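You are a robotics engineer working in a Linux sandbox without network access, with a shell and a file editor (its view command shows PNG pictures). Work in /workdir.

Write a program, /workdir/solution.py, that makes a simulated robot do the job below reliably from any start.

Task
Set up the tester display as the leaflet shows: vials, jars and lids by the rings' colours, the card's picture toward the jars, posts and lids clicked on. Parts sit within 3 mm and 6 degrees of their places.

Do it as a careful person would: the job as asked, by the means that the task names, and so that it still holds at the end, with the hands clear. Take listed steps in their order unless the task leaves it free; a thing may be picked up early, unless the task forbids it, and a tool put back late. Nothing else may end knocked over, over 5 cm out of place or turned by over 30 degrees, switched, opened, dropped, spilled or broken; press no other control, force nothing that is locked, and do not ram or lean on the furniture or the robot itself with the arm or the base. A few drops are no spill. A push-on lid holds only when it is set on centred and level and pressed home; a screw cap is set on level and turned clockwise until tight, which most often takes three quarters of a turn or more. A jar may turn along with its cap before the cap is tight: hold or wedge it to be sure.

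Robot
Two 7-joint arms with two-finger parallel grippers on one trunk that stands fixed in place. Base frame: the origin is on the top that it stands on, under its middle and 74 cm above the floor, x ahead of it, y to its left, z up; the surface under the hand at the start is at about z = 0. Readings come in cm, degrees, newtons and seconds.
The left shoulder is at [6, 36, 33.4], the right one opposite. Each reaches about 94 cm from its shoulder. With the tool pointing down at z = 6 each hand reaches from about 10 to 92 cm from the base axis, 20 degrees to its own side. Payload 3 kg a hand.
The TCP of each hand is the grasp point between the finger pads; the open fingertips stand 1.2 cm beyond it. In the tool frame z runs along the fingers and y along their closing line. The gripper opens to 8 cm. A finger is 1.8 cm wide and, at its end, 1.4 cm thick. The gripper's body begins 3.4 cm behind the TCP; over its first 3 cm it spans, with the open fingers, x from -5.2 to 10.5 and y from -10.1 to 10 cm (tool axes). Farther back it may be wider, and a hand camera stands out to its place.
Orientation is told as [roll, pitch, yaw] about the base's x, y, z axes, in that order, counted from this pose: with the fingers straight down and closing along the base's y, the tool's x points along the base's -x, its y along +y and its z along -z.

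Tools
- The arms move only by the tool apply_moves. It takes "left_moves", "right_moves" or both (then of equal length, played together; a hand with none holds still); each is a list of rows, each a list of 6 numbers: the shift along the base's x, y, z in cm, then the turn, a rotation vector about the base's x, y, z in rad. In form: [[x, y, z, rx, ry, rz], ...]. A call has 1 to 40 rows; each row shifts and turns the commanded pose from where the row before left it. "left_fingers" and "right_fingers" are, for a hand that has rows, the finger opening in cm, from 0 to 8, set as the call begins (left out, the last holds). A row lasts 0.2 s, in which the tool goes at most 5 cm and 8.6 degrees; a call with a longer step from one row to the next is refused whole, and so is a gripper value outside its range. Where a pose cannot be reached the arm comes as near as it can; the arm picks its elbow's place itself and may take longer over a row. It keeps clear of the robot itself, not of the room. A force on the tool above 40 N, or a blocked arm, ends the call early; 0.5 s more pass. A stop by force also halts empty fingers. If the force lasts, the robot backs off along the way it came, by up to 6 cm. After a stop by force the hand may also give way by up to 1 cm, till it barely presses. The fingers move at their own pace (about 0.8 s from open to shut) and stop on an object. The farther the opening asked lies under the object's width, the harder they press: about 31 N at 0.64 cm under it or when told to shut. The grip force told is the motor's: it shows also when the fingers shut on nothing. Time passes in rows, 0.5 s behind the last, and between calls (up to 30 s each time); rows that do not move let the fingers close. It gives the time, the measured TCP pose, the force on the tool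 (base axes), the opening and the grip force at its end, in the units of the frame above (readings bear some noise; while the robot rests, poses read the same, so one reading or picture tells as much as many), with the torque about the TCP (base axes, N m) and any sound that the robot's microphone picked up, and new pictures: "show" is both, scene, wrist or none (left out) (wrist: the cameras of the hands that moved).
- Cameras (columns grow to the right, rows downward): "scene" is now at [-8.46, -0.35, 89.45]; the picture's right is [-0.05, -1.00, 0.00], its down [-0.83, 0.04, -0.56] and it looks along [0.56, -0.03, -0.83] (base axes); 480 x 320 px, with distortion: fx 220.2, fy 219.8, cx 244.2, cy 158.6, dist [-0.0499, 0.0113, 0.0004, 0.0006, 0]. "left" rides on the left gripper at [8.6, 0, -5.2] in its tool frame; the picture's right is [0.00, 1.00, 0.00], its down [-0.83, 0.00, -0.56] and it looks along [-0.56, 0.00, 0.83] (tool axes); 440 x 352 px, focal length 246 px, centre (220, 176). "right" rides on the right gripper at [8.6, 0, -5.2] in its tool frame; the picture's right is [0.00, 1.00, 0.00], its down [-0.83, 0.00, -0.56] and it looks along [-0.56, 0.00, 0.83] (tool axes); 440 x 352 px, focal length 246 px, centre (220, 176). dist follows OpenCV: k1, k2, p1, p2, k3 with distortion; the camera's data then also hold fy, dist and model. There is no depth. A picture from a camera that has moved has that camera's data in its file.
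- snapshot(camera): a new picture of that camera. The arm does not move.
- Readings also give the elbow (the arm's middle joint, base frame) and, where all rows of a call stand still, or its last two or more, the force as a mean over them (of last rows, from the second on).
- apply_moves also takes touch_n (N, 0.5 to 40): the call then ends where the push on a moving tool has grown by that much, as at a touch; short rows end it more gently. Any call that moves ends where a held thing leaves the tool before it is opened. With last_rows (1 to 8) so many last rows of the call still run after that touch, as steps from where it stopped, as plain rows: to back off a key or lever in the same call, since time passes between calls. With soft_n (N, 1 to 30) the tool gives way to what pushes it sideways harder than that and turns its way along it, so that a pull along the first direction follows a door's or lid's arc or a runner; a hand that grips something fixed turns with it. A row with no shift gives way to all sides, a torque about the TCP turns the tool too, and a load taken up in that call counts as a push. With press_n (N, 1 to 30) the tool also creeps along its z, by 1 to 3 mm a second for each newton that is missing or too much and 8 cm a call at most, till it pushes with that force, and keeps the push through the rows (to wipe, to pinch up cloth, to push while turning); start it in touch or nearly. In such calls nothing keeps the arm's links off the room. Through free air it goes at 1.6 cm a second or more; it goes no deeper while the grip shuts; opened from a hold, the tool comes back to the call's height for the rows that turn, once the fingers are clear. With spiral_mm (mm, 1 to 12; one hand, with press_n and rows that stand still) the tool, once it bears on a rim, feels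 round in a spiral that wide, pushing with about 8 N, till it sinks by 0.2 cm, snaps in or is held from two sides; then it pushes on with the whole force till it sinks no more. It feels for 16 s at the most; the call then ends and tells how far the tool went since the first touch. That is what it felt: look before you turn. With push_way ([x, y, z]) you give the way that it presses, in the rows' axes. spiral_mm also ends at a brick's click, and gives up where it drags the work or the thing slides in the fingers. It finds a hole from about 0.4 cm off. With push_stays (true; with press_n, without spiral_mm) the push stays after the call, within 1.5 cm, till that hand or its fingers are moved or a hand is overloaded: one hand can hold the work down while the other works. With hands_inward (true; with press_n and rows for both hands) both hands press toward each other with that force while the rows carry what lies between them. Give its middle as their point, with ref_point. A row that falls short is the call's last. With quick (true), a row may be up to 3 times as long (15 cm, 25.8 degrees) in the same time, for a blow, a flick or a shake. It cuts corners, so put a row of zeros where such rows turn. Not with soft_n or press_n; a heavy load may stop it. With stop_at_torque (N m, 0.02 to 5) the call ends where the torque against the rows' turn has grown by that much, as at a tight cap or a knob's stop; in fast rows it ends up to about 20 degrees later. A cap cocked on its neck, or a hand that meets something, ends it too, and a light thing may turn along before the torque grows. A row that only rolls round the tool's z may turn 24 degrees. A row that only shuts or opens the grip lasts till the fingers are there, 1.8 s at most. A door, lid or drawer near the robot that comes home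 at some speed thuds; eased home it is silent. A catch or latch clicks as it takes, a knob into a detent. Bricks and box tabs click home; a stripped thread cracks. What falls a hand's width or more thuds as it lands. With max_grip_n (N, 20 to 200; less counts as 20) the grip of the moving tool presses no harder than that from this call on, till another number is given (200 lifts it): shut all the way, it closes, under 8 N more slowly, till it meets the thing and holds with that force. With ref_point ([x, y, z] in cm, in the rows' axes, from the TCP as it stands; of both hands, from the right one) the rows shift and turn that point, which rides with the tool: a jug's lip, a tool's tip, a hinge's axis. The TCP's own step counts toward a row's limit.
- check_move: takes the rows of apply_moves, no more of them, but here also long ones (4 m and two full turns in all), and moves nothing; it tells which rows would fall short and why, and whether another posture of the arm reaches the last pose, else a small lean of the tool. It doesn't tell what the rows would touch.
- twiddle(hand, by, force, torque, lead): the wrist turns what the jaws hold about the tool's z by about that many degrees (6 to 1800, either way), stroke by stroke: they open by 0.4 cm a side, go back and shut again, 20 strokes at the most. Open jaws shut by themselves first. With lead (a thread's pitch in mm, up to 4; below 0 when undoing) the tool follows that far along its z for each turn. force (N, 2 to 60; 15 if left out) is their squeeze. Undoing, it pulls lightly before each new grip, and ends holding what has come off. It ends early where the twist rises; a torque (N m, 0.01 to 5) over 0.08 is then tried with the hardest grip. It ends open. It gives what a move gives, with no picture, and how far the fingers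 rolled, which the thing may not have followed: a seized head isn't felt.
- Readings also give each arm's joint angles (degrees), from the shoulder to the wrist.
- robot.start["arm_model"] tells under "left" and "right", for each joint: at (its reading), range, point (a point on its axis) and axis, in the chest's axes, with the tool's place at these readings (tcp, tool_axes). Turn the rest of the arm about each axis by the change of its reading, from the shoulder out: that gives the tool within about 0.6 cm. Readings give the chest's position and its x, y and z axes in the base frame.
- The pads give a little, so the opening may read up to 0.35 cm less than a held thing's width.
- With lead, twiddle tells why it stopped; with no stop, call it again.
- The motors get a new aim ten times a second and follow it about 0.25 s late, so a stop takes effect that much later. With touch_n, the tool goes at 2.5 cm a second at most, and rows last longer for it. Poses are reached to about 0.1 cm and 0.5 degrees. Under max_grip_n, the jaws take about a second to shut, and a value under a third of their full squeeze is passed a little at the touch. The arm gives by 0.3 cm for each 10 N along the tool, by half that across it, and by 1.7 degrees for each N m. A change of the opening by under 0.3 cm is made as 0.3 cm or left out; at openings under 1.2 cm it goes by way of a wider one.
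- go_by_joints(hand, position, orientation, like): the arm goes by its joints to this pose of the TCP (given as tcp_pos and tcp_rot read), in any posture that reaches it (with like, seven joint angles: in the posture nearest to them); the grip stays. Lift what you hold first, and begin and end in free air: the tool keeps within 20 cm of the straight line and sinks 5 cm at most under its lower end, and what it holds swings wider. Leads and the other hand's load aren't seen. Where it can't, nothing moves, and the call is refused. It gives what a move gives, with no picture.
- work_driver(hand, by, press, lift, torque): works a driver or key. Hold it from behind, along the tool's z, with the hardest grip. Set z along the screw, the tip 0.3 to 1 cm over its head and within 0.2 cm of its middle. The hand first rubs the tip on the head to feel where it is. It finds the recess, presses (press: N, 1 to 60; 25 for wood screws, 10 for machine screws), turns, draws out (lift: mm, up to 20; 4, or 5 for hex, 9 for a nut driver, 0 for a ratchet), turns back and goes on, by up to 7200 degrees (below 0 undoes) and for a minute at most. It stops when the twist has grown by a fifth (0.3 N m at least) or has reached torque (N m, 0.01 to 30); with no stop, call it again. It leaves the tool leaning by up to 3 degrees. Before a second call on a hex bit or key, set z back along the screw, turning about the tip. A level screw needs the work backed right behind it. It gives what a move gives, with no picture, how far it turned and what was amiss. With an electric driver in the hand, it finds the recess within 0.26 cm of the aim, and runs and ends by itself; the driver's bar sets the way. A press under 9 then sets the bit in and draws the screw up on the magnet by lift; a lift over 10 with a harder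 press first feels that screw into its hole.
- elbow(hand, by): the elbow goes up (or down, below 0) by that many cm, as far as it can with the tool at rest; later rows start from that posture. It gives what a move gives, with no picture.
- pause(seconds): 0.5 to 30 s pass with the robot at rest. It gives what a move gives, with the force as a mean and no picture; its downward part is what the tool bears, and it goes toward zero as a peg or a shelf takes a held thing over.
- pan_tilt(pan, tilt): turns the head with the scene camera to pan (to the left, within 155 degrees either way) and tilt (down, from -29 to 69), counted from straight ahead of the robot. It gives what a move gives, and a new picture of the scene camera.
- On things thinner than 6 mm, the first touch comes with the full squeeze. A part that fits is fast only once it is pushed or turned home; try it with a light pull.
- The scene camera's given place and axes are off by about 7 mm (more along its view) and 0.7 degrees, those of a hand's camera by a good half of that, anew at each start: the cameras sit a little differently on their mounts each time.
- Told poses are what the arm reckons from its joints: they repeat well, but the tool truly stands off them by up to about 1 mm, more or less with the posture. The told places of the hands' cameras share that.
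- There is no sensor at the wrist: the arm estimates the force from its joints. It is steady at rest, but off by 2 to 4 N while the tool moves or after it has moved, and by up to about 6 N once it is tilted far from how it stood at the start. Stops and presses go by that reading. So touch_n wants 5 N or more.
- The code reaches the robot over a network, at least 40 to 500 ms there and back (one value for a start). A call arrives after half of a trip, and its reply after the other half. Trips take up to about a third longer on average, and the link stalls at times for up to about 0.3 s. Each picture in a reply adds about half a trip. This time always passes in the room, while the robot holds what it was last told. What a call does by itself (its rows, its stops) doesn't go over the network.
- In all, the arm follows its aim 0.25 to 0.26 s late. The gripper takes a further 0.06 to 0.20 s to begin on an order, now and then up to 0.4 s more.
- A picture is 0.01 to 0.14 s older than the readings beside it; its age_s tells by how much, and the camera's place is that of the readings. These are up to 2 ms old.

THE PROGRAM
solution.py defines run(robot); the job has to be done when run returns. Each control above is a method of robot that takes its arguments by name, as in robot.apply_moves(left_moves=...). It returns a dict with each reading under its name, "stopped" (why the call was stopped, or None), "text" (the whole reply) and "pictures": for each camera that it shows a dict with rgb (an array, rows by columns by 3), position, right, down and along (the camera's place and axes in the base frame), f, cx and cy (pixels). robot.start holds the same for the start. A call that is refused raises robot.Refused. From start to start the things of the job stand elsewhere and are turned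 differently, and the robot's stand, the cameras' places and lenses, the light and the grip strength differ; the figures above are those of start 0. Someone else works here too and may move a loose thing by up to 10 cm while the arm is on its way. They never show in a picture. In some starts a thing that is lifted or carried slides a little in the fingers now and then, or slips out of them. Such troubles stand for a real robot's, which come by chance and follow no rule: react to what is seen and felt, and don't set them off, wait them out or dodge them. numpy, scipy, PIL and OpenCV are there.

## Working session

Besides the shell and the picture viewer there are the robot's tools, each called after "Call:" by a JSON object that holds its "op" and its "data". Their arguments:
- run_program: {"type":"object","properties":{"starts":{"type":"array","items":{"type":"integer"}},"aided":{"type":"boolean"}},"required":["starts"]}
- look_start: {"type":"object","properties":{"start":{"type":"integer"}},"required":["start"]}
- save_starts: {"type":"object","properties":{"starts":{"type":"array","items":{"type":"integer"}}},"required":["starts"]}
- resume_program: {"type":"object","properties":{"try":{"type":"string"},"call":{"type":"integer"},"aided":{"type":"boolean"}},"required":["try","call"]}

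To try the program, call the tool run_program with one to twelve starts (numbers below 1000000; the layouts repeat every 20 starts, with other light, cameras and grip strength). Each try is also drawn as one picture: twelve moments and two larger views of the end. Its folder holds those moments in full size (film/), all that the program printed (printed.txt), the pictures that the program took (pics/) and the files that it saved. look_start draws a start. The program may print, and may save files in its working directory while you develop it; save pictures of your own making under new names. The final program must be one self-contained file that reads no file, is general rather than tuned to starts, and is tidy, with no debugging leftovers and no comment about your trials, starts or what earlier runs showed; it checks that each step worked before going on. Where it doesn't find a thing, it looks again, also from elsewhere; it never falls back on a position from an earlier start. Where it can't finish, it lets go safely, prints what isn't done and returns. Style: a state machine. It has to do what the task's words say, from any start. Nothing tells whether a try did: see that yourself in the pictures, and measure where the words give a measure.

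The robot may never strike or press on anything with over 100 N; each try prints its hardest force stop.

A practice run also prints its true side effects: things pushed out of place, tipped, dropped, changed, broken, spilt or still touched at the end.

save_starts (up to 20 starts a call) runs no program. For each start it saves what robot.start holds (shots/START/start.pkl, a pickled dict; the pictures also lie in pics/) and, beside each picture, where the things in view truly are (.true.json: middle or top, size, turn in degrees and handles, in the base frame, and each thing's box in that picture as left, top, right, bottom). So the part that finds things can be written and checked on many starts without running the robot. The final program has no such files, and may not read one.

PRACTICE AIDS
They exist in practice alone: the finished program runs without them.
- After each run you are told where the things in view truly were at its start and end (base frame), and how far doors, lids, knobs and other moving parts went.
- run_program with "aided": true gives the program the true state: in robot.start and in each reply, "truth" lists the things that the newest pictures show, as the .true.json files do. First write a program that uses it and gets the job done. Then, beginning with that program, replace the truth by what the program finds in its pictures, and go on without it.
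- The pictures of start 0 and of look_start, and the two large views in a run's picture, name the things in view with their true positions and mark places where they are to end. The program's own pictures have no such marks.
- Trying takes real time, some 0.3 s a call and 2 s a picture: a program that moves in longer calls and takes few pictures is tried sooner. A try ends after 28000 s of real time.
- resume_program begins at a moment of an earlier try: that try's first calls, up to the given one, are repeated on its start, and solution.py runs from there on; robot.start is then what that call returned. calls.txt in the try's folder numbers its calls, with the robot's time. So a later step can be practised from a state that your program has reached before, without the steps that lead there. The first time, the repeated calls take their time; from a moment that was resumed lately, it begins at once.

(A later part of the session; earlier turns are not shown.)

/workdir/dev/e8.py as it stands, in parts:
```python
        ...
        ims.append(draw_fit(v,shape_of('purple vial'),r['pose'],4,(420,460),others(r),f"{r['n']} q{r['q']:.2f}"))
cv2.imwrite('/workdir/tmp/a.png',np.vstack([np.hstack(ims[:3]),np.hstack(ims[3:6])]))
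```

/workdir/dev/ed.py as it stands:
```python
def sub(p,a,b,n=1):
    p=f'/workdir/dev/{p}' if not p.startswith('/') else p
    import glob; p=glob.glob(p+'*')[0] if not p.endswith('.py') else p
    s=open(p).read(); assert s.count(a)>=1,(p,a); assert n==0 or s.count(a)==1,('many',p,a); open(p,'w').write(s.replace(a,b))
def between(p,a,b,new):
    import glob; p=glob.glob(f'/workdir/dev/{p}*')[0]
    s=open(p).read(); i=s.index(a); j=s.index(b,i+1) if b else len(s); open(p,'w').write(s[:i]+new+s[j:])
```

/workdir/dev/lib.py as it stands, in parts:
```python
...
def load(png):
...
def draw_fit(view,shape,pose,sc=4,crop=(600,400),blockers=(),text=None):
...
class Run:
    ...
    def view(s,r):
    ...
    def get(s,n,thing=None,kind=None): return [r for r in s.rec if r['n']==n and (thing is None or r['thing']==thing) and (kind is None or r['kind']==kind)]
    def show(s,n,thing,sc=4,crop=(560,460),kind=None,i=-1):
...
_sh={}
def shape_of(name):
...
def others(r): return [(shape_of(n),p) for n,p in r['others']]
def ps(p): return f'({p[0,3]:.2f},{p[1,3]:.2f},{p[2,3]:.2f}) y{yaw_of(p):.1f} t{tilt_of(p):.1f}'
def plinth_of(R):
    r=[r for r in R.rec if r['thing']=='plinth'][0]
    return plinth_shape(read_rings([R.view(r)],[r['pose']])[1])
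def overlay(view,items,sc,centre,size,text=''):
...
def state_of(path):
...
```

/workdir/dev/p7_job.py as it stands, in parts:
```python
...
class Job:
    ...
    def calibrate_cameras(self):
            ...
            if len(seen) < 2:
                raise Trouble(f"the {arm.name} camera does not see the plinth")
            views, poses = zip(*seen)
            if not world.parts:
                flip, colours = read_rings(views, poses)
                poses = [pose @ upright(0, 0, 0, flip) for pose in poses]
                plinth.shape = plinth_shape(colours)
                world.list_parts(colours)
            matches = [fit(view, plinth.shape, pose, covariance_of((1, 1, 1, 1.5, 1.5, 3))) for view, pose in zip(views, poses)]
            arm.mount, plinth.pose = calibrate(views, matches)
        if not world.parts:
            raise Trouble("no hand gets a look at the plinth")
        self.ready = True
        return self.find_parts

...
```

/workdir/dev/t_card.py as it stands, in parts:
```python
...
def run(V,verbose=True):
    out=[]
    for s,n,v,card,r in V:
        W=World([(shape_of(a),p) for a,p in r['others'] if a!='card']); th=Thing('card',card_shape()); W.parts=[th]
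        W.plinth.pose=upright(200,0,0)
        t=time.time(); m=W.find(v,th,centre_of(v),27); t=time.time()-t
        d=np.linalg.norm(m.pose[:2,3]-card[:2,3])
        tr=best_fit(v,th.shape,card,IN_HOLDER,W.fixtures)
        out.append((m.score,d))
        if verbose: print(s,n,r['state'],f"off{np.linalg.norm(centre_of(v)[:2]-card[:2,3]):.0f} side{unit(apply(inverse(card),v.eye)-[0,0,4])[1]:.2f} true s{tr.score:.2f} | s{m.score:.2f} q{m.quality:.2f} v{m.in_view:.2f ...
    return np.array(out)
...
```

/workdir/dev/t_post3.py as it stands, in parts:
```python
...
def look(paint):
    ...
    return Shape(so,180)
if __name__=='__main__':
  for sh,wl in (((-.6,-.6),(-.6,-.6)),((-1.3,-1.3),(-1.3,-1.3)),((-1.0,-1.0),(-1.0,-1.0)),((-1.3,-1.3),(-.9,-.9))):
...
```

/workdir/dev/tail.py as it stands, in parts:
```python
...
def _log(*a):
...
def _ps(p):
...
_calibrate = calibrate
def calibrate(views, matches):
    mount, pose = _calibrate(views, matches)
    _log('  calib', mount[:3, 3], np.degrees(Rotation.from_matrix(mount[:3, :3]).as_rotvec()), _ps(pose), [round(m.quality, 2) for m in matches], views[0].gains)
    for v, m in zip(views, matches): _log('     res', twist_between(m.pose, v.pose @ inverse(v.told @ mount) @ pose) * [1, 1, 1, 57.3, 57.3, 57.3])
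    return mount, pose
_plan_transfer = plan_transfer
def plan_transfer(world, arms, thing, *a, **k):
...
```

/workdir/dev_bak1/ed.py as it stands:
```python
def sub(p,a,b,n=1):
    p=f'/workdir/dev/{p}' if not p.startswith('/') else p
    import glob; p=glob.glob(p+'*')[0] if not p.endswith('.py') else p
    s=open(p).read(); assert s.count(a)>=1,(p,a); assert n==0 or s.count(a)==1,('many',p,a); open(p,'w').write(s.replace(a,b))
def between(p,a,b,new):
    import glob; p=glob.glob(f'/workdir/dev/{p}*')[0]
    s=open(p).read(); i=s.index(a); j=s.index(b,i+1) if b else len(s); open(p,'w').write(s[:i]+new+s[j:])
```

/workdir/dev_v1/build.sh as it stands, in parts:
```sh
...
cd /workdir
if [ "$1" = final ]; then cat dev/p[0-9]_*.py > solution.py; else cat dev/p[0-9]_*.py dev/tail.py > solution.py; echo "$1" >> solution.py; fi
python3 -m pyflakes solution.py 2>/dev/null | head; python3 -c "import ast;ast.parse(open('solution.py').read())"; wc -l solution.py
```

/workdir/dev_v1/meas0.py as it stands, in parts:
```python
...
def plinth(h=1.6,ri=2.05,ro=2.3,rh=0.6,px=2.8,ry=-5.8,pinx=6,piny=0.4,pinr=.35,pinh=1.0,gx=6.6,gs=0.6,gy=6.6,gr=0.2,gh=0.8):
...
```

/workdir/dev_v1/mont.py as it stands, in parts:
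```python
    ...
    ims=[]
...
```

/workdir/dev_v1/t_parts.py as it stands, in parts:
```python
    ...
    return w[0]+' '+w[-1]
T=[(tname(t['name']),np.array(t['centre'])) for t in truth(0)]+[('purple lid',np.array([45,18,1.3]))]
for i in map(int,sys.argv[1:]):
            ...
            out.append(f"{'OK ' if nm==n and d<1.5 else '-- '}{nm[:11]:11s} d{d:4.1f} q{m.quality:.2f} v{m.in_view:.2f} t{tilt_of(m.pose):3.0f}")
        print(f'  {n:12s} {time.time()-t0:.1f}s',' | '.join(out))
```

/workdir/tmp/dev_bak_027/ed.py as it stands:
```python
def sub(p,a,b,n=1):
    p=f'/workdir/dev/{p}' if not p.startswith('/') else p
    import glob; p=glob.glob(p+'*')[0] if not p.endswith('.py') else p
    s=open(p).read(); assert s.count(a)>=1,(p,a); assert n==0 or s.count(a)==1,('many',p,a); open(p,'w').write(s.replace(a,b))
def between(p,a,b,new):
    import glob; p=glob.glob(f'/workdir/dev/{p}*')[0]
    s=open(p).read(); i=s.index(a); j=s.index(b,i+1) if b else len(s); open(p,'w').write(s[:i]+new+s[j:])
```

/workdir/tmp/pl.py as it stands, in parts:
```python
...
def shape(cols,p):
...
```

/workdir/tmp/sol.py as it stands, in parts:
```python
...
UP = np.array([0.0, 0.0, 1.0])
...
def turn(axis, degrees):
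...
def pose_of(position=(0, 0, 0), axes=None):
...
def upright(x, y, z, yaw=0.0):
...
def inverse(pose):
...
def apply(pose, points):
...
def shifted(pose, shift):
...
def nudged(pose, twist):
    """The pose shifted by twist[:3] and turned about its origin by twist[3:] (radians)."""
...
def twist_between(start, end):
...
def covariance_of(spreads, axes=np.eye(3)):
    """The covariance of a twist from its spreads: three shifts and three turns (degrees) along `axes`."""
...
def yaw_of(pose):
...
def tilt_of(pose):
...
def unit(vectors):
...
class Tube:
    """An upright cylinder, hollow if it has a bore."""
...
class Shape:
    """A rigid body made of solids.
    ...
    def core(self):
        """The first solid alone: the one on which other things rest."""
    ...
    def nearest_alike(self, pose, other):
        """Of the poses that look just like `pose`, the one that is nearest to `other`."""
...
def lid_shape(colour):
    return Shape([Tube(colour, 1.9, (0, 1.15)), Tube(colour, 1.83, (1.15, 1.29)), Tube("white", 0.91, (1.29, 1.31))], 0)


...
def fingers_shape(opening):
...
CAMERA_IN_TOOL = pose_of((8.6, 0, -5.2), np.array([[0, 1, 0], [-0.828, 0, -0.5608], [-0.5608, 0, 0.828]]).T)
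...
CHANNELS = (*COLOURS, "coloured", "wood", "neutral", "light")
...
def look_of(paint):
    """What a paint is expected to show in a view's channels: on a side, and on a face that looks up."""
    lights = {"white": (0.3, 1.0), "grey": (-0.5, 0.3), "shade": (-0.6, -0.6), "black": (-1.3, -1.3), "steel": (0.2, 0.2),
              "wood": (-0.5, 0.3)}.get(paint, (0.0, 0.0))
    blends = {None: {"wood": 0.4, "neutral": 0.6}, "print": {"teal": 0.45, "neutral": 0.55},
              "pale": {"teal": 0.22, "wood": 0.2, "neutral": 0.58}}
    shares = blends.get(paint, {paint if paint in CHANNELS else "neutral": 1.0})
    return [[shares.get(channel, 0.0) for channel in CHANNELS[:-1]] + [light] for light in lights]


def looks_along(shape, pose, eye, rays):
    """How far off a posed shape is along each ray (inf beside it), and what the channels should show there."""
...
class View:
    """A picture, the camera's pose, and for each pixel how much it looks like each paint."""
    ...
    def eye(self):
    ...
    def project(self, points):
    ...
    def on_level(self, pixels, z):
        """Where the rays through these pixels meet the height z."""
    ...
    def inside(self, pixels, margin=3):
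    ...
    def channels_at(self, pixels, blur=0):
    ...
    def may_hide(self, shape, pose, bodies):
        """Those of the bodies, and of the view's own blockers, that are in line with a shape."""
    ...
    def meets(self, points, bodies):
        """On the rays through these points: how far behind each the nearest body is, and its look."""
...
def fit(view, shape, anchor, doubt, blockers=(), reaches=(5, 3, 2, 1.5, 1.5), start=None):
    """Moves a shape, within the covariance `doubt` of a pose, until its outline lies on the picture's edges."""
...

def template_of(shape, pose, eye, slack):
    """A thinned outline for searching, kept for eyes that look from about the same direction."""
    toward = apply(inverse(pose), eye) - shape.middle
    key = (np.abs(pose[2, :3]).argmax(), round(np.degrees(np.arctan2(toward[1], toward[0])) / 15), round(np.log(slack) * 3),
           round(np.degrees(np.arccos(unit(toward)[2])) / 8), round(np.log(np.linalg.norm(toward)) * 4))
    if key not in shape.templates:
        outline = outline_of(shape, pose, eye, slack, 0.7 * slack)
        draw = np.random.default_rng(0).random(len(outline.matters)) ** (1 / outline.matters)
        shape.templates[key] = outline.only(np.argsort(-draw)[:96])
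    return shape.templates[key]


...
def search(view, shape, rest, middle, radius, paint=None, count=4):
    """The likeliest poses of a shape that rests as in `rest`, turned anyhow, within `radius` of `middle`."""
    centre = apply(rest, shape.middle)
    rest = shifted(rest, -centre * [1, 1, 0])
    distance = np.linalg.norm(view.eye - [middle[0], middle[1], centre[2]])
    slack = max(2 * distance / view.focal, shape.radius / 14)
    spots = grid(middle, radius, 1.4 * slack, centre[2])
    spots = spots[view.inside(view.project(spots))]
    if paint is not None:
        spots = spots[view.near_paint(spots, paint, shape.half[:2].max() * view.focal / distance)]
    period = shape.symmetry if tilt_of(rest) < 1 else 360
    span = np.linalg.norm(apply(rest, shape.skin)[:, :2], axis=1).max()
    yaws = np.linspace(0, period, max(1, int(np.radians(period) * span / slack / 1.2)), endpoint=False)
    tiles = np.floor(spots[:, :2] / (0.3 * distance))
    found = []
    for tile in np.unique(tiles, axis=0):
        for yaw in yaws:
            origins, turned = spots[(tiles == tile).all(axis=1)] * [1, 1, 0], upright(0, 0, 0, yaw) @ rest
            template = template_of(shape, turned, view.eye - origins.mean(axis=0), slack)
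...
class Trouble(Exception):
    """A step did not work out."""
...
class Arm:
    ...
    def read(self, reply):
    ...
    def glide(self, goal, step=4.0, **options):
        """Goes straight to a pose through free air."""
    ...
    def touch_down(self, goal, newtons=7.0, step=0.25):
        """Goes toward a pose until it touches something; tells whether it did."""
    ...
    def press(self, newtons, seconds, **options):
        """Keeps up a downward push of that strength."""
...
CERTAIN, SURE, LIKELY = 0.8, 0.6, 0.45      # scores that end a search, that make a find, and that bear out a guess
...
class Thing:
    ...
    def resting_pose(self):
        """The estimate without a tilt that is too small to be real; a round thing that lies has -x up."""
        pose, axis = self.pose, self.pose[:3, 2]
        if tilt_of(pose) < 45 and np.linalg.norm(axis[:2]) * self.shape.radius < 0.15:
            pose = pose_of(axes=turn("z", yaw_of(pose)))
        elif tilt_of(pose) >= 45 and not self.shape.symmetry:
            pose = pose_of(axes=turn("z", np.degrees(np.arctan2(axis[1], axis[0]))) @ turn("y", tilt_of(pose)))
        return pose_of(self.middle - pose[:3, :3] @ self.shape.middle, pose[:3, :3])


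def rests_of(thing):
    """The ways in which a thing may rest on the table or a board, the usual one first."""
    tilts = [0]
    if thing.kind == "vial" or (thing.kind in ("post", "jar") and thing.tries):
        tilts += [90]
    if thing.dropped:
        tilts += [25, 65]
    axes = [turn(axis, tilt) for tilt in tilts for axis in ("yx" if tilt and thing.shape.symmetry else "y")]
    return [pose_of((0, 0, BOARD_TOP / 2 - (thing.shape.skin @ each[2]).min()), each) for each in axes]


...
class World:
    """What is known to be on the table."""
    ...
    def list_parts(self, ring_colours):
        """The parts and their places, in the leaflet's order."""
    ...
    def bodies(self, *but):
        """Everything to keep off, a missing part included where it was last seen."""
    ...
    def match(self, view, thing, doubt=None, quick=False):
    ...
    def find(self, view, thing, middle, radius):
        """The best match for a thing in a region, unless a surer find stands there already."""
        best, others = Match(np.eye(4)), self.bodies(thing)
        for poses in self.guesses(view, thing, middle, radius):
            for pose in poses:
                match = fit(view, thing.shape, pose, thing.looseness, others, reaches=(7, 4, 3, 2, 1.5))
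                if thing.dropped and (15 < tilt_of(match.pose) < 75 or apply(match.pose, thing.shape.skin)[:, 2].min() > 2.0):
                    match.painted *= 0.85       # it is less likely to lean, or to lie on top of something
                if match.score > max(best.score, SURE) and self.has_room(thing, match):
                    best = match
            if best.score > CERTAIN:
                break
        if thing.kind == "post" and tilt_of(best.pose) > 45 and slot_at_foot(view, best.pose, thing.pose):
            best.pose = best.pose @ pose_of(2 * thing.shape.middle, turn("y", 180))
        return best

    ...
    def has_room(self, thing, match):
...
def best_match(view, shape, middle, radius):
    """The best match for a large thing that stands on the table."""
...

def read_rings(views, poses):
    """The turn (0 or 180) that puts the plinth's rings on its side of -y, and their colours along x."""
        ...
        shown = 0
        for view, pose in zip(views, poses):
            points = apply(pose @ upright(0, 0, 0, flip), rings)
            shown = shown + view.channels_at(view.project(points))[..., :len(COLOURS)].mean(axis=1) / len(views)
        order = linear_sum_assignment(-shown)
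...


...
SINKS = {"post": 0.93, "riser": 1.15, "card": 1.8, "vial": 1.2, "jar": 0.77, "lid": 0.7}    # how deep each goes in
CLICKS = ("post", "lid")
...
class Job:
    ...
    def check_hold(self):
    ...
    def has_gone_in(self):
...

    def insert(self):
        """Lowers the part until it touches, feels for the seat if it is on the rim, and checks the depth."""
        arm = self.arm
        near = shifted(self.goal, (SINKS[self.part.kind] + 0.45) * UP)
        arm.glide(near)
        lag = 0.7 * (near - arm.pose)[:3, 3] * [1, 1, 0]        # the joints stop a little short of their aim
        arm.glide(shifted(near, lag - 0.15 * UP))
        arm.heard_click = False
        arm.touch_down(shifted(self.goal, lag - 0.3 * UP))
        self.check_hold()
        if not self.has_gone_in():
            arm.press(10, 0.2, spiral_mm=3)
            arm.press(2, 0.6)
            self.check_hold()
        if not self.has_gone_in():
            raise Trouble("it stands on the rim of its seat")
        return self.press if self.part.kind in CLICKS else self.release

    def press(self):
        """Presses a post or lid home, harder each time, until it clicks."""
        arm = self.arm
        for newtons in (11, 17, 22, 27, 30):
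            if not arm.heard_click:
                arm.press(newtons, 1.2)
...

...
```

```bash
cd /workdir/dev; cp -r /workdir/dev /workdir/tmp/dev_bak_030; cat > e.py <<'E'
from ed import *
sub('p7','''            matches = [fit(view, plinth.shape, pose, covariance_of((1, 1, 1, 1.5, 1.5, 3))) for view, pose in zip(views, poses)]
            arm.mount, plinth.pose = calibrate(views, matches)
''','''            arm.mount, plinth.pose = calibrate(views, plinth.shape, poses)
''')
between('p5','def calibrate(',None,'''def calibrate(views, shape, guesses):
    """How a hand's camera really sits on its mount, and the pose of the thing that all views show."""
    doubt = covariance_of((1, 1, 1, 1.5, 1.5, 3))
    seen = [(view, max((fit(view, shape, pose, doubt, reaches=(9, 5, 3, 2, 1.5, 1.5)) for pose in guesses),
                       key=lambda match: match.quality)) for view in views]
    seen = [(view, match, np.linalg.cholesky(np.linalg.inv(match.covariance)).T) for view, match in seen if match.quality > CERTAIN]
    if len(seen) < 3:
        raise Trouble("too few views show the plinth well")
    start = upright(*seen[0][1].pose[:2, 3], 0, yaw_of(seen[0][1].pose))
    spreads = np.array([0.6, 0.6, 0.6, *np.radians([0.7] * 3), 9, 9, 0.04, *np.radians([0.1, 0.1, 30])])

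    def misses(values):
        mount, pose = nudged(np.eye(4), values[:6]), nudged(start, values[6:])
        return np.array([twist_between(match.pose, view.pose @ inverse(view.told @ mount) @ pose) for view, match, _ in seen])

    def residuals(values):
        return np.concatenate([*(weight @ miss for (_, _, weight), miss in zip(seen, misses(values))), values / spreads])

    values = least_squares(residuals, np.zeros(12), x_scale=spreads, loss="soft_l1", f_scale=2.0).x
    if np.linalg.norm(misses(values)[:, :3], axis=1).max() > 0.3:
        raise Trouble("the views of the plinth disagree")
    return nudged(np.eye(4), values[:6]), nudged(start, values[6:])
''')
between('/tail.py'[1:],'def calibrate(views, matches):','_plan_transfer = plan_transfer','''def calibrate(views, shape, guesses):
    mount, pose = _calibrate(views, shape, guesses)
    ms = [fit(v, shape, v.pose @ inverse(v.told @ mount) @ pose, covariance_of((1, 1, 1, 1.5, 1.5, 3))) for v in views]
    _log('  calib', mount[:3, 3], np.degrees(Rotation.from_matrix(mount[:3, :3]).as_rotvec()), _ps(pose), [round(float(m.quality), 2) for m in ms], views[0].gains)
    for v, m in zip(views, ms): _log('     res', twist_between(m.pose, v.pose @ inverse(v.told @ mount) @ pose) * [1, 1, 1, 57.3, 57.3, 57.3])
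    return mount, pose
''')
E
python3 e.py; sed -n '/def calibrate_cameras/,/return self.find_parts/p' p7_job.py; grep " calib \| res " ../runs/021_start58/log.txt | cut -c1-170
cat > t.py <<'E'
from lib import *
import re
from multiprocessing import Pool
def one(d):
    L=open(d+'/log.txt').read().split('\n'); R=Run(d); out=[]
    try: job=state_of(sorted(glob.glob(d+'/state_*.pkl'))[0])
    except Exception as e: return [d+' '+str(e)]
    pl=job.world.plinth
    for arm in job.arms:
        ns=[]
        for i,l in enumerate(L):
            if '== find_parts' in l: break
            m=re.search(r'pic (\d+) '+arm.name,l)
            if m: ns.append(int(m.group(1)))
        views=[]
        for n in ns:
            p=load(R.pics[n-1]); v=View(p,arm.gains); v.blockers=[(fingers_shape(8),v.told@inverse(CAMERA_IN_TOOL))]; views.append(v)
        t=time.time()
        ms=[best_match(v,pl.shape.core,pl.middle,12.0) for v in views]
        poses=[pl.shape.core.nearest_alike(m.pose,pl.pose) for m in ms if m.score>LIKELY]
        try:
            mount,pose=calibrate(views,pl.shape,poses)
            out.append(f"{d[-14:]} {arm.name} {[round(float(m.score),2) for m in ms]} dm {twist_between(arm.mount,mount)*[1,1,1,57,57,57]} {ps(pose)} {time.time()-t:.1f}s")
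        except Trouble as e: out.append(f'{d} {arm.name} {e}')
    return out
with Pool(6) as P:
    for o in P.map(one,sorted(glob.glob('/workdir/runs/030_*'))): print('\n'.join(o))
E
nproc; python3 t.py
```

```text
    def calibrate_cameras(self):
        """Each hand looks at the plinth from several sides: that gives its camera's true place and the rings' colours."""
        world, plinth = self.world, self.world.plinth
        for arm in self.arms:
            pictures = []
            for heading, distance, lean in ((0, 34, -12), (110, 26, 0), (-125, 28, -25), (-40, 20, 8)):
                headings = [(abs(off) / 40, heading + off) for off in range(-60, 61, 20)]
                if self.go_to_look(plinth.middle, distance, lean, headings, [arm]):
                    pictures.append((arm.picture(), arm.pose))
            if len(pictures) < 3:
                continue
            arm.gains = white_balance(np.hstack([picture["rgb"] for picture, _ in pictures]))
            views = [arm.view(picture) for picture, _ in pictures]
            for view, (_, pose) in zip(views, pictures):
                view.blockers = [(fingers_shape(8), pose)]
            matches = [best_match(view, plinth.shape.core, plinth.middle, 12.0) for view in views]
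            seen = [(view, plinth.shape.core.nearest_alike(match.pose, plinth.pose))
                    for view, match in zip(views, matches) if match.score > LIKELY]
            if len(seen) < 2:
                raise Trouble(f"the {arm.name} camera does not see the plinth")
            views, poses = zip(*seen)
            if not world.parts:
                flip, colours = read_rings(views, poses)
                poses = [pose @ upright(0, 0, 0, flip) for pose in poses]
                plinth.shape = plinth_shape(colours)
                world.list_parts(colours)
            arm.mount, plinth.pose = calibrate(views, plinth.shape, poses)
        if not world.parts:
            raise Trouble("no hand gets a look at the plinth")
        self.ready = True
        return self.find_parts
[ 19    34s r  30]   calib [-0.17  0.17 -0.37] [ 0.1  -0.3   0.11] (47.05,5.87,-0.00) y-47.7 t0.0 [np.float64(0.95), np.float64(0.97), np.float64(0.95), np.float64(0.95)]
[ 19    34s r  30]      res [ 0.01  0.    0.03 -0.03  0.15  0.01]
[ 19    34s r  30]      res [-0.   -0.01  0.01 -0.06  0.15  0.02]
[ 19    34s r  30]      res [ 0.    0.01 -0.02  0.07  0.11 -0.02]
[ 19    34s r  30]      res [-0.01 -0.    0.01  0.01  0.05 -0.01]
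[ 36    73s r  61]   calib [ 0.31  0.41 -0.84] [-0.06  0.42  0.2 ] (47.01,6.01,-0.01) y-47.9 t0.0 [np.float64(0.96), np.float64(1.0), np.float64(0.98), np.float64(0.49)] 
[ 36    73s r  61]      res [-0.18  0.05  0.15  0.06 -0.05 -0.02]
[ 36    73s r  61]      res [-0.04 -0.04  0.11  0.2  -0.11 -0.03]
[ 36    73s r  61]      res [-0.01  0.13  0.2  -0.02  0.02 -0.04]
[ 36    73s r  61]      res [ 0.16 -0.11 -0.11  0.13 -0.07  0.06]
2
ns/030_start52 left [1.0, 1.0, 1.0, 0.85] dm [ 0.    0.    0.    0.   -0.01  0.  ] (51.71,-0.88,-0.00) y151.1 t0.0 11.4s
ns/030_start52 right [1.0, 1.0, 1.0, 0.88] dm [-0. -0.  0. -0.  0. -0.] (51.67,-1.02,-0.00) y151.3 t0.0 10.7s
ns/030_start63 left [1.0, 0.95, 1.0, 0.88] dm [-0.  0.  0.  0.  0. -0.] (54.00,-6.18,-0.00) y177.2 t0.0 10.8s
ns/030_start63 right [1.0, 0.9, 1.0, 0.97] dm [-0.  0.  0.  0.  0. -0.] (53.95,-6.30,-0.00) y177.1 t0.0 10.4s
ns/030_start64 left [1.0, 1.0, 1.0, 0.96] dm [-0.   -0.   -0.   -0.    0.01 -0.  ] (54.32,-6.18,-0.00) y170.1 t0.0 10.2s
ns/030_start64 right [1.0, 1.0, 1.0, 0.93] dm [ 0.  0. -0.  0. -0.  0.] (54.50,-6.23,-0.00) y169.7 t0.1 10.1s
ns/030_start65 left [1.0, 1.0, 1.0, 0.91] dm [ 0.  0.  0.  0. -0.  0.] (49.40,10.48,-0.00) y175.9 t0.0 11.2s
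ns/030_start65 right [1.0, 1.0, 1.0, 0.94] dm [ 0.  0.  0.  0. -0. -0.] (49.42,10.52,-0.00) y175.9 t0.0 9.5s
ns/030_start66 left [1.0, 1.0, 1.0, 0.93] dm [ 0.  0. -0.  0. -0. -0.] (55.46,8.95,-0.00) y166.0 t0.0 11.5s
ns/030_start66 right [1.0, 1.0, 1.0, 0.93] dm [-0. -0. -0. -0.  0.  0.] (55.36,8.83,-0.00) y165.9 t0.0 9.5s
ns/030_start67 left [1.0, 1.0, 1.0, 0.98] dm [-0. -0.  0. -0.  0. -0.] (52.76,0.03,-0.00) y-166.6 t0.0 11.1s
ns/030_start67 right [1.0, 0.96, 1.0, 0.93] dm [ 0.  0.  0.  0. -0.  0.] (52.63,0.05,-0.00) y-166.6 t0.0 10.7s
ns/030_start68 left [1.0, 1.0, 1.0, 0.86] dm [ 0. -0. -0. -0. -0.  0.] (44.99,-1.74,-0.00) y88.0 t0.0 11.3s
ns/030_start68 right [1.0, 1.0, 1.0, 0.94] dm [ 0. -0.  0. -0. -0.  0.] (44.94,-1.77,-0.00) y88.0 t0.0 10.3s
ns/030_start69 left [1.0, 1.0, 1.0, 0.49] dm [-0.56  0.21 -0.01  0.36  0.51 -0.76] (51.38,8.25,-0.00) y86.9 t0.0 11.9s
ns/030_start69 right [1.0, 1.0, 1.0, 0.92] dm [ 0.  0.  0.  0. -0.  0.] (51.51,8.36,-0.00) y86.6 t0.0 9.7s
ns/030_start70 left [1.0, 1.0, 1.0, 0.94] dm [ 0. -0. -0. -0. -0. -0.] (56.17,-2.33,-0.00) y-84.7 t0.0 12.0s
ns/030_start70 right [1.0, 1.0, 1.0, 0.97] dm [ 0. -0.  0. -0. -0.  0.] (56.35,-2.43,-0.00) y-84.9 t0.0 9.1s
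ns/030_start71 left [1.0, 0.99, 1.0, 0.9] dm [-0. -0.  0. -0.  0.  0.] (52.10,-6.85,0.00) y150.7 t0.0 11.8s
ns/030_start71 right [1.0, 1.0, 1.0, 0.88] dm [ 0.  0.  0.  0. -0. -0.] (52.03,-6.86,-0.01) y151.0 t0.0 9.3s
ns/030_start72 left [1.0, 1.0, 1.0, 0.84] dm [ 0. -0. -0. -0. -0.  0.] (51.62,-0.95,0.00) y151.3 t0.0 11.4s
ns/030_start72 right [1.0, 1.0, 1.0, 0.86] dm [ 0.  0.  0.  0. -0.  0.] (51.74,-0.93,-0.00) y151.1 t0.0 8.9s
ns/030_start73 left [1.0, 1.0, 1.0, 0.9] dm [ 0. -0. -0. -0. -0.  0.] (57.33,1.46,-0.00) y11.0 t0.0 10.5s
ns/030_start73 right [1.0, 0.98, 1.0, 0.9] dm [-0.   -0.   -0.   -0.01  0.01 -0.  ] (57.20,1.31,-0.00) y11.3 t0.0 9.8s
```

```bash
cd /workdir/dev; cat > e.py <<'E'
from ed import *
sub('p7','''                headings = [(abs(off) / 40, heading + off) for off in range(-60, 61, 20)]''','''                headings = [(abs(off) / 40, heading + off + 30 * self.setbacks) for off in range(-60, 61, 20)]''')
sub('p7','''                    for view, match in zip(views, matches) if match.score > LIKELY]
            if len(seen) < 2:
                raise Trouble(f"the {arm.name} camera does not see the plinth")
            views, poses = zip(*seen)
            if not world.parts:
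                flip, colours = read_rings(views, poses)
''','''                    for view, match in zip(views, matches) if match.score > SURE]
            if len(seen) < 2:
                raise Trouble(f"the {arm.name} camera does not see the plinth")
            poses = [pose for _, pose in seen]
            if not world.parts:
                flip, colours = read_rings(seen)
''')
sub('p5','def read_rings(views, poses):','def read_rings(sightings):')
sub('p5','''        for view, pose in zip(views, poses):
            points''','''        for view, pose in sightings:
            points''')
sub('p5','.mean(axis=1) / len(views)','.mean(axis=1) / len(sightings)')
sub('lib.py',"read_rings([R.view(r)],[r['pose']])","read_rings([(R.view(r),r['pose'])])")
between('p7','    def insert(self):','    def press(self):','''    def insert(self):
        """Lowers the part until it touches, feels for the seat if it is on the rim, and checks the depth."""
        arm, is_card = self.arm, self.part.kind == "card"
        arm.heard_click = False
        for aside in (0, 0.2, -0.2, 0.4, -0.4) if is_card else (0,):        # a spiral would wedge the card
            goal = shifted(self.goal, aside * self.goal[:3, 1])
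            near = shifted(goal, (SINKS[self.part.kind] + 0.45) * UP)
            arm.glide(near)
            lag = 0.7 * (near - arm.pose)[:3, 3] * [1, 1, 0]        # the joints stop a little short of their aim
            arm.glide(shifted(near, lag - 0.15 * UP))
            arm.touch_down(shifted(goal, lag - 0.3 * UP))
            self.check_hold()
            if self.has_gone_in():
                break
        if not self.has_gone_in() and not is_card:
            arm.press(10, 0.2, spiral_mm=3)
            arm.press(2, 0.6)
            self.check_hold()
        if not self.has_gone_in():
            raise Trouble("it stands on the rim of its seat")
        return self.press if self.part.kind in CLICKS else self.release

''')
E
python3 e.py; cd ..; python3 - <<'E'
import glob,re,os
import numpy as np
out=[]
for d in sorted(glob.glob('runs/02[5-9]_*')+glob.glob('runs/03*')):
    L=open(d+'/log.txt').read().split('\n')
    for i,l in enumerate(L):
        if re.search(r"apply . 1 \{'\w+_fingers': 0.0\}",l) and 'apply' in L[i+1]:
            f=lambda s:eval(re.search(r'F (\[.*?\])',s).group(1))[2]
            th=[k for k in L[i-4:i] if '== grasp' in k]
            if th: out.append((round(f(L[i+1])-f(l),1),f(L[i+1]),d[5:],l[1:4],th[0].split('grasp')[1]))
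out.sort(); print(*out[:12],sep='\n'); print(len(out))
E
```

```text
(-10.4, -10.2, '030_start69', '198', ' card ')
(-7.0, -6.6, '027_start47', '139', ' post ')
(-7.0, -3.8, '025_start30', '349', ' pink vial ')
(-6.4, -4.1, '030_start52', '135', ' riser ')
(-6.2, -3.9, '027_start46', '172', ' pink vial ')
(-6.1, -4.4, '030_start71', '131', ' riser ')
(-5.3, -5.0, '030_start68', '123', ' riser ')
(-5.1, -3.8, '025_start30', '158', ' riser ')
(-5.0, -1.2, '025_start30', '491', ' teal jar ')
(-4.8, -2.6, '029_start60', '292', ' purple jar ')
(-4.8, -1.8, '027_start40', '106', ' post ')
(-4.8, -1.0, '030_start66', '252', ' teal vial ')
660
```

```bash
cd /workdir/dev; cat > t.py <<'E'
from lib import *
import re
def inner(view,shape,pose,bodies,paint):
    pixels=view.project(apply(pose,shape.skin))
    spots=np.stack(np.meshgrid(*np.linspace(pixels.min(axis=0),pixels.max(axis=0),16).T),axis=-1).reshape(-1,2)
    spots=spots[view.inside(spots)]
    rays=unit(view.on_level(spots,0.0)-view.eye)
    reach,looks=looks_along(shape,pose,view.eye,rays)
    hit=np.isfinite(reach)
    behind,backdrop=view.meets(view.eye+rays[hit]*reach[hit,None],view.may_hide(shape,pose,bodies))
    c=CHANNELS.index(paint); seen=view.channels_at(spots[hit])[:,c]
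    s=behind>-0.3
    if not s.any(): return 0,0
    w=np.abs(seen-looks[hit,c])[s].mean(); wo=np.abs(seen-backdrop[:,c])[s].mean()
    return w,wo
if __name__=='__main__':
  rows=[];ims=[]
  for d in sorted(glob.glob('/workdir/runs/025_start2[68]')+glob.glob('/workdir/runs/025_start30')+glob.glob('/workdir/runs/017_start[12]*')+glob.glob('/workdir/runs/029_start5[35]')+glob.glob('/workdir/runs/030_start6[37]')):
    try: R=Run(d)
    except Exception: continue
    last=None
    pl=None
    for r in R.rec:
        if r['kind']=='find' and r['q']>0.6 and ' ' in r['thing'] and r['n']>22 and (tilt_of(r['pose'])>12 or r['pose'][2,3]>1.2) and not (r['thing'].endswith('vial') and 80<tilt_of(r['pose']) and r['pose'][2,3]<2):
            if last==(r['n'],r['thing']): continue
            last=(r['n'],r['thing'])
            if pl is None: pl=plinth_of(R); _sh=__import__('lib')._sh; _sh['plinth']=pl
            v=R.view(r); sh=shape_of(r['thing'])
            w,wo=inner(v,sh,r['pose'],others(r),r['thing'].split()[0])
            rows.append((wo-w,w,d[-11:],r['n'],r['thing'],r['q'],ps(r['pose'])))
            sc=min(6,4*np.linalg.norm(v.eye-r['pose'][:3,3])/30)
            im=draw_fit(v,sh,r['pose'],sc,(180,180),others(r)); cv2.putText(im,f'{d[-2:]} {r["n"]} m{w:.2f} g{wo-w:.2f}',(2,12),0,0.45,(0,0,255),1); cv2.putText(im,f'q{r["q"]:.2f} t{tilt_of(r["pose"]):.0f} {r["thing"][-4:]}',(2,174),0,0.45,(0,0,255),1); ims.append(im)
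  print(len(ims))
  order=np.argsort([r[0]-r[1] for r in rows]); ims=[ims[i] for i in order][:63]
  while len(ims)%9: ims.append(np.zeros_like(ims[0]))
  cv2.imwrite('/workdir/tmp/a.png',np.vstack([np.hstack(ims[i:i+9]) for i in range(0,len(ims),9)]))
E
python3 t.py; cp t.py inner.py
```

```text
89
```

View /workdir/tmp/a.png

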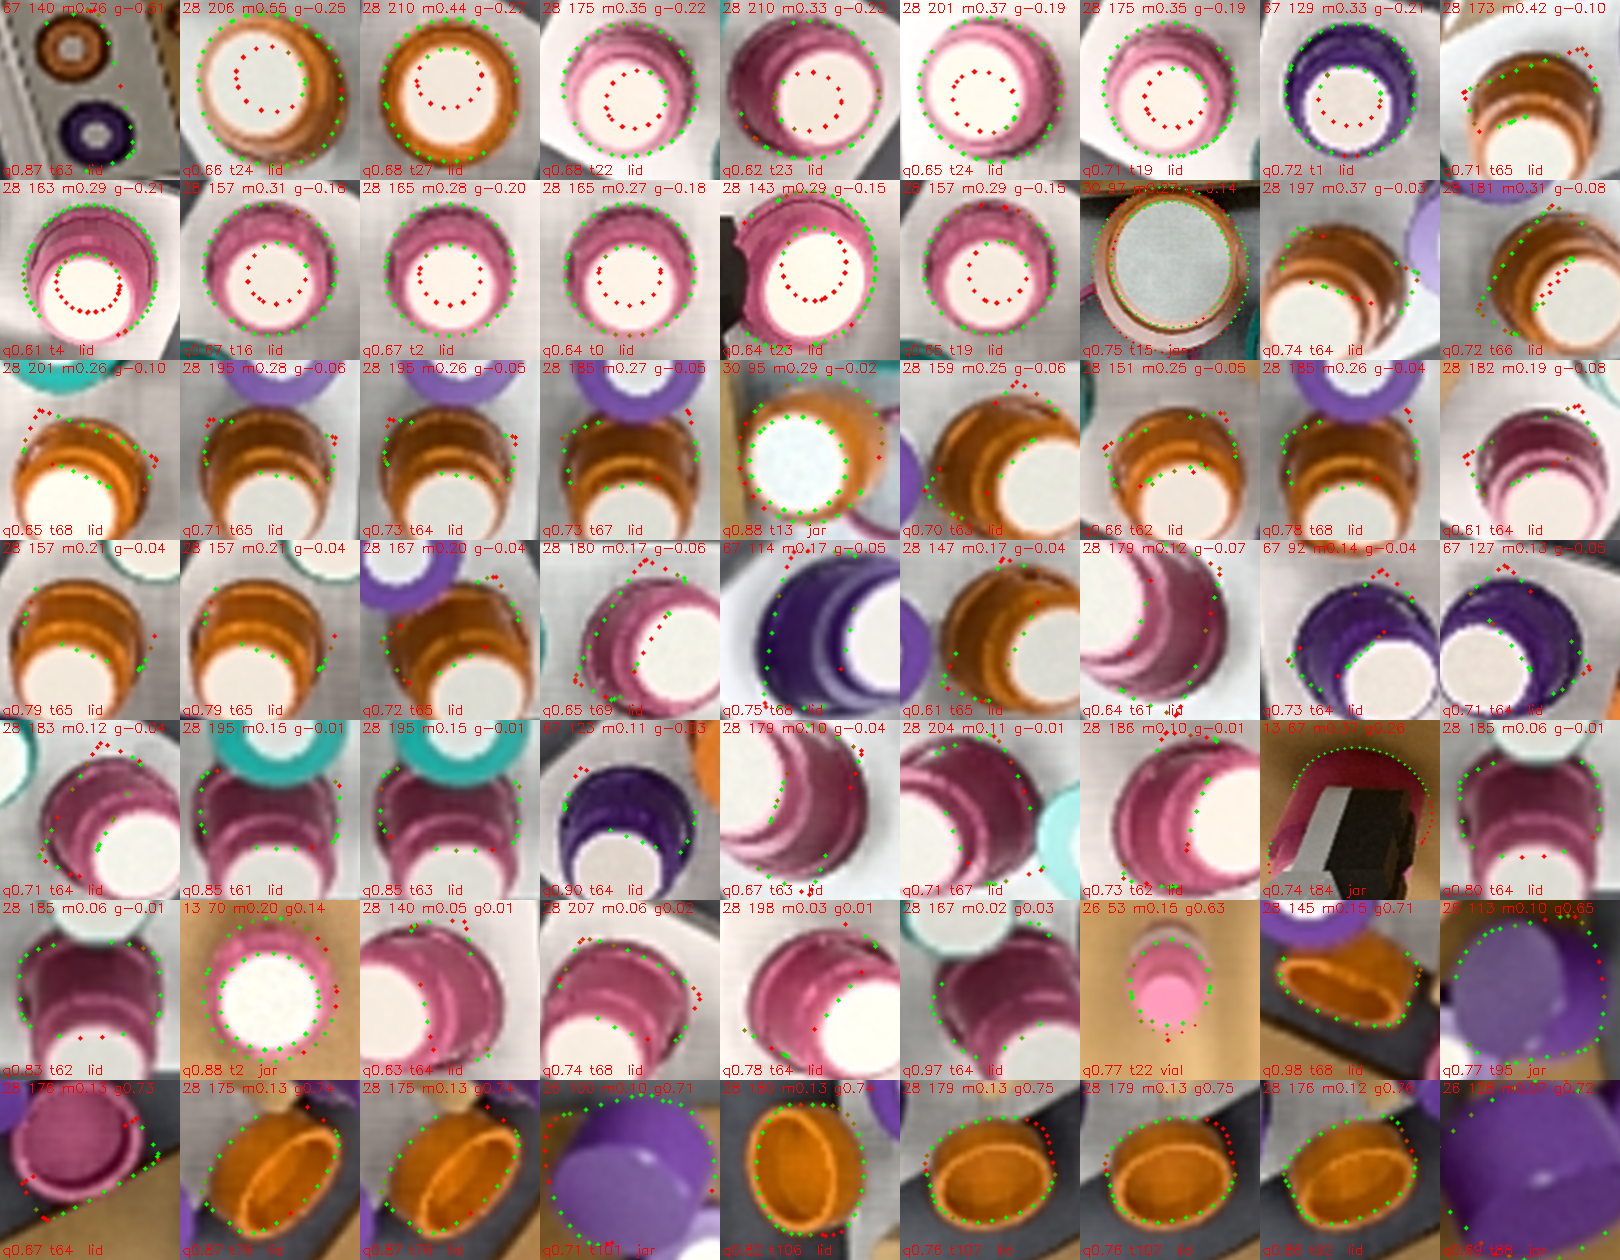

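```bash
cd /workdir/dev; cat > e.py <<'E'
from ed import *
sub('p2','''    return Shape([Tube(colour, 1.9, (0, 1.15)), Tube(colour, 1.83, (1.15, 1.29)), Tube("white", 0.91, (1.29, 1.31))], 0)''',
'''    return Shape([Tube(colour, 1.9, (0, 1.15), bore=1.6), Tube(colour, 1.83, (0.95, 1.29)), Tube("white", 0.91, (1.29, 1.31)),
                  Tube(f"dark {colour}", 1.61, (0.01, 0.95), bore=1.59)], 0)''')
sub('p3','''    lights = {"white"''','''    if paint and paint.startswith("dark"):
        return [look[:-1] + [-0.6] for look in look_of(paint.split()[1])]
    lights = {"white"''')
sub('p3','period = shape.symmetry if tilt_of(rest) < 1 else 360','period = shape.symmetry if abs(rest[2, 2]) > 0.999 else 360')
sub('p3','''def template_of(''','''def stands_out(view, shape, pose, bodies, paint):
    """Whether a shape accounts for the paint seen within its outline better than the other bodies do."""
    corners = view.project(apply(pose, shape.skin))
    pixels = np.stack(np.meshgrid(*np.linspace(corners.min(axis=0), corners.max(axis=0), 16).T), axis=-1).reshape(-1, 2)
    rays, channel = unit(view.on_level(pixels, 0.0) - view.eye), CHANNELS.index(paint)
    reach, looks = looks_along(shape, pose, view.eye, rays)
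    met = np.isfinite(reach) & view.inside(pixels)
    behind, backdrop = view.meets(view.eye + rays[met] * reach[met, None], view.may_hide(shape, pose, bodies))
    seen = view.channels_at(pixels[met])[:, channel]
    gains = (np.abs(seen - backdrop[:, channel]) - np.abs(seen - looks[met, channel]))[behind > -0.3]
    return gains.sum() > 0.06 * len(gains)


def template_of(''')
sub('p5','''        if tilt_of(pose) < 45 and np.linalg.norm(axis[:2]) * self.shape.radius < 0.15:
            pose = pose_of(axes=turn("z", yaw_of(pose)))''','''        if np.linalg.norm(axis[:2]) * self.shape.radius < 0.15:
            pose = pose_of(axes=turn("z", yaw_of(pose)) @ turn("x", 180 * (axis[2] < 0)))''')
sub('p5','''        tilts += [25, 65]
''','''        tilts += [180, 25, 155, 65, 115] if thing.kind == "lid" else [25, 65]
''')
sub('p5','''                if thing.dropped and (15 < tilt_of(match.pose) < 75 or''','''                if thing.dropped and (15 < tilt_of(match.pose) % 90 < 75 or''')
sub('p5','''                if match.score > max(best.score, SURE) and self.has_room(thing, match):
''','''                if (match.score > max(best.score, SURE) and self.has_room(thing, match)
                        and (thing.kind != "lid" or stands_out(view, thing.shape, match.pose, others, thing.colour))):
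''')
E
python3 e.py; cat > t.py <<'E'
from lib import *
import lib
from inner import inner
# gains of true lids on own jars, and of ordinary loose lids
for d in ('030_start63','030_start66','030_start68','030_start70','030_start72','029_start55'):
    R=Run(d); lib._sh['plinth']=plinth_of(R); a=[];b=[]
    for r in R.rec:
        if r['thing'].endswith('lid') and r['q']>0.7 and r['v']>0.4 and r['kind']!='held' and (r['state'] in('verify','inspect_display') and r['pose'][2,3]>3 or r['kind']=='find'):
            w,wo=inner(R.view(r),shape_of(r['thing']),r['pose'],others(r),r['thing'].split()[0])
            (a if r['pose'][2,3]>3 else b).append(round(float(wo-w),2))
    print(d,sorted(a),sorted(b))
E
python3 t.py
```

```text
030_start63 [-0.12, -0.04, 0.11, 0.35, 0.37, 0.43, 0.46, 0.48] [0.02, 0.57, 0.69, 0.7]
030_start66 [-0.02, 0.01, 0.04, 0.36, 0.37, 0.44, 0.45, 0.45] [0.29, 0.39, 0.65, 0.7]
030_start68 [-0.12, 0.21, 0.29, 0.32, 0.37, 0.41, 0.43, 0.44] [0.26, 0.31, 0.32, 0.65, 0.68]
030_start70 [-0.41, -0.19, 0.4, 0.41, 0.43, 0.44, 0.45, 0.46] [0.21, 0.44, 0.67, 0.72]
030_start72 [0.02, 0.12, 0.31, 0.33, 0.38, 0.4, 0.4, 0.44] [0.4, 0.51, 0.55, 0.71, 0.73]
029_start55 [-0.32, 0.03, 0.18, 0.2, 0.35, 0.39, 0.46, 0.48] [-0.31, -0.31, 0.54, 0.6, 0.71]
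```

```bash
cd /workdir/dev; cat > t2.py <<'E'
from lib import *
import lib
def world_of(R,r,name):
    w=World([]); w.plinth.shape=lib._sh['plinth']; cols=[s.paint for s in w.plinth.shape.solids[1:9:2]]
    w.list_parts(cols); O=list(r['others'])
    for t in (w.plinth,*w.parts):
        for i,(n,p) in enumerate(O):
            if n==str(t):
                t.pose=p; t.score=0.9; O.pop(i)
                t.placed=t is not w.plinth and t.base.pose is not None and np.linalg.norm((t.base.pose@t.seat-p)[:3,3])<0.5
                if t.kind=='lid' and not t.placed and tilt_of(p)>20: t.pose=None; t.score=0
                break
    t=[t for t in w.parts if str(t)==name][0]; t.dropped=True
    return w,t
if __name__=='__main__':
  ims=[]
  for d,name,mid,ns in (('030_start67','purple lid',(48.2,14.5),(90,92,93,98,99,103,114,123,136,137)),('025_start28','orange lid',(46.7,12.9),(145,151,175,176,179,180)),('025_start28','pink lid',(51,-13),(157,163,176,185,186))):
    R=Run(d); lib._sh['plinth']=plinth_of(R)
    for n in ns:
        r=R.get(n)[0]; 
        rr=R.get(n,name); r=rr[0] if rr else r
        w,t=world_of(R,r,name); v=R.view(r); t0=time.time()
        m=w.find(v,t,np.array([*mid,0]),12)
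        print(d,n,name,f'{m.score:.2f} q{m.quality:.2f} v{m.in_view:.2f}',ps(m.pose),f'{time.time()-t0:.1f}s')
        if m.score:
            sc=min(6,4*np.linalg.norm(v.eye-m.pose[:3,3])/25)
            ims.append(draw_fit(v,t.shape,m.pose,sc,(240,240),w.bodies(t),f'{n} s{m.score:.2f} t{tilt_of(m.pose):.0f}'))
  while len(ims)%6: ims.append(np.zeros_like(ims[0]))
  cv2.imwrite('/workdir/tmp/a.png',np.vstack([np.hstack(ims[i:i+6]) for i in range(0,len(ims),6)]))
E
python3 t2.py
```

```text
030_start67 90 purple lid 0.92 q0.92 v1.00 (48.21,13.98,1.55) y-179.5 t178.7 0.2s
030_start67 92 purple lid 0.83 q0.83 v1.00 (48.24,14.00,1.36) y179.6 t179.3 0.2s
030_start67 93 purple lid 0.72 q0.86 v0.70 (48.08,13.95,1.38) y177.1 t179.1 2.7s
030_start67 98 purple lid 0.87 q0.87 v1.00 (48.23,13.75,1.29) y165.0 t178.2 0.3s
030_start67 99 purple lid 0.71 q0.71 v1.00 (48.27,14.18,1.40) y175.0 t177.1 3.5s
030_start67 103 purple lid 0.93 q0.93 v1.00 (48.26,14.03,1.50) y180.0 t179.6 0.3s
030_start67 114 purple lid 0.71 q0.99 v0.56 (48.00,14.01,1.65) y-179.6 t178.7 0.9s
030_start67 123 purple lid 0.85 q0.85 v1.00 (48.26,14.01,1.56) y-179.7 t179.1 0.3s
030_start67 136 purple lid 0.91 q0.91 v1.00 (48.24,14.04,1.49) y179.7 t179.3 0.2s
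030_start67 137 purple lid 0.98 q0.98 v1.00 (48.26,13.95,1.47) y179.4 t179.3 0.2s
025_start28 145 orange lid 0.00 q0.00 v0.00 (0.00,0.00,0.00) y0.0 t0.0 1.4s
025_start28 151 orange lid 0.68 q0.87 v0.64 (46.49,9.71,3.26) y53.4 t77.6 1.6s
025_start28 175 orange lid 0.84 q0.99 v0.95 (47.34,11.98,2.05) y84.5 t150.9 0.9s
025_start28 176 orange lid 0.82 q0.96 v0.99 (47.14,12.01,2.06) y89.7 t150.9 0.9s
025_start28 179 orange lid 0.83 q0.97 v1.00 (47.14,11.93,2.06) y81.2 t151.9 0.9s
025_start28 180 orange lid 0.82 q0.97 v1.00 (47.09,11.99,2.03) y98.7 t151.0 0.9s
025_start28 157 pink lid 0.00 q0.00 v0.00 (0.00,0.00,0.00) y0.0 t0.0 1.6s
025_start28 163 pink lid 0.00 q0.00 v0.00 (0.00,0.00,0.00) y0.0 t0.0 3.3s
025_start28 176 pink lid 0.00 q0.00 v0.00 (0.00,0.00,0.00) y0.0 t0.0 1.3s
025_start28 185 pink lid 0.00 q0.00 v0.00 (0.00,0.00,0.00) y0.0 t0.0 1.1s
025_start28 186 pink lid 0.00 q0.00 v0.00 (0.00,0.00,0.00) y0.0 t0.0 1.3s
```

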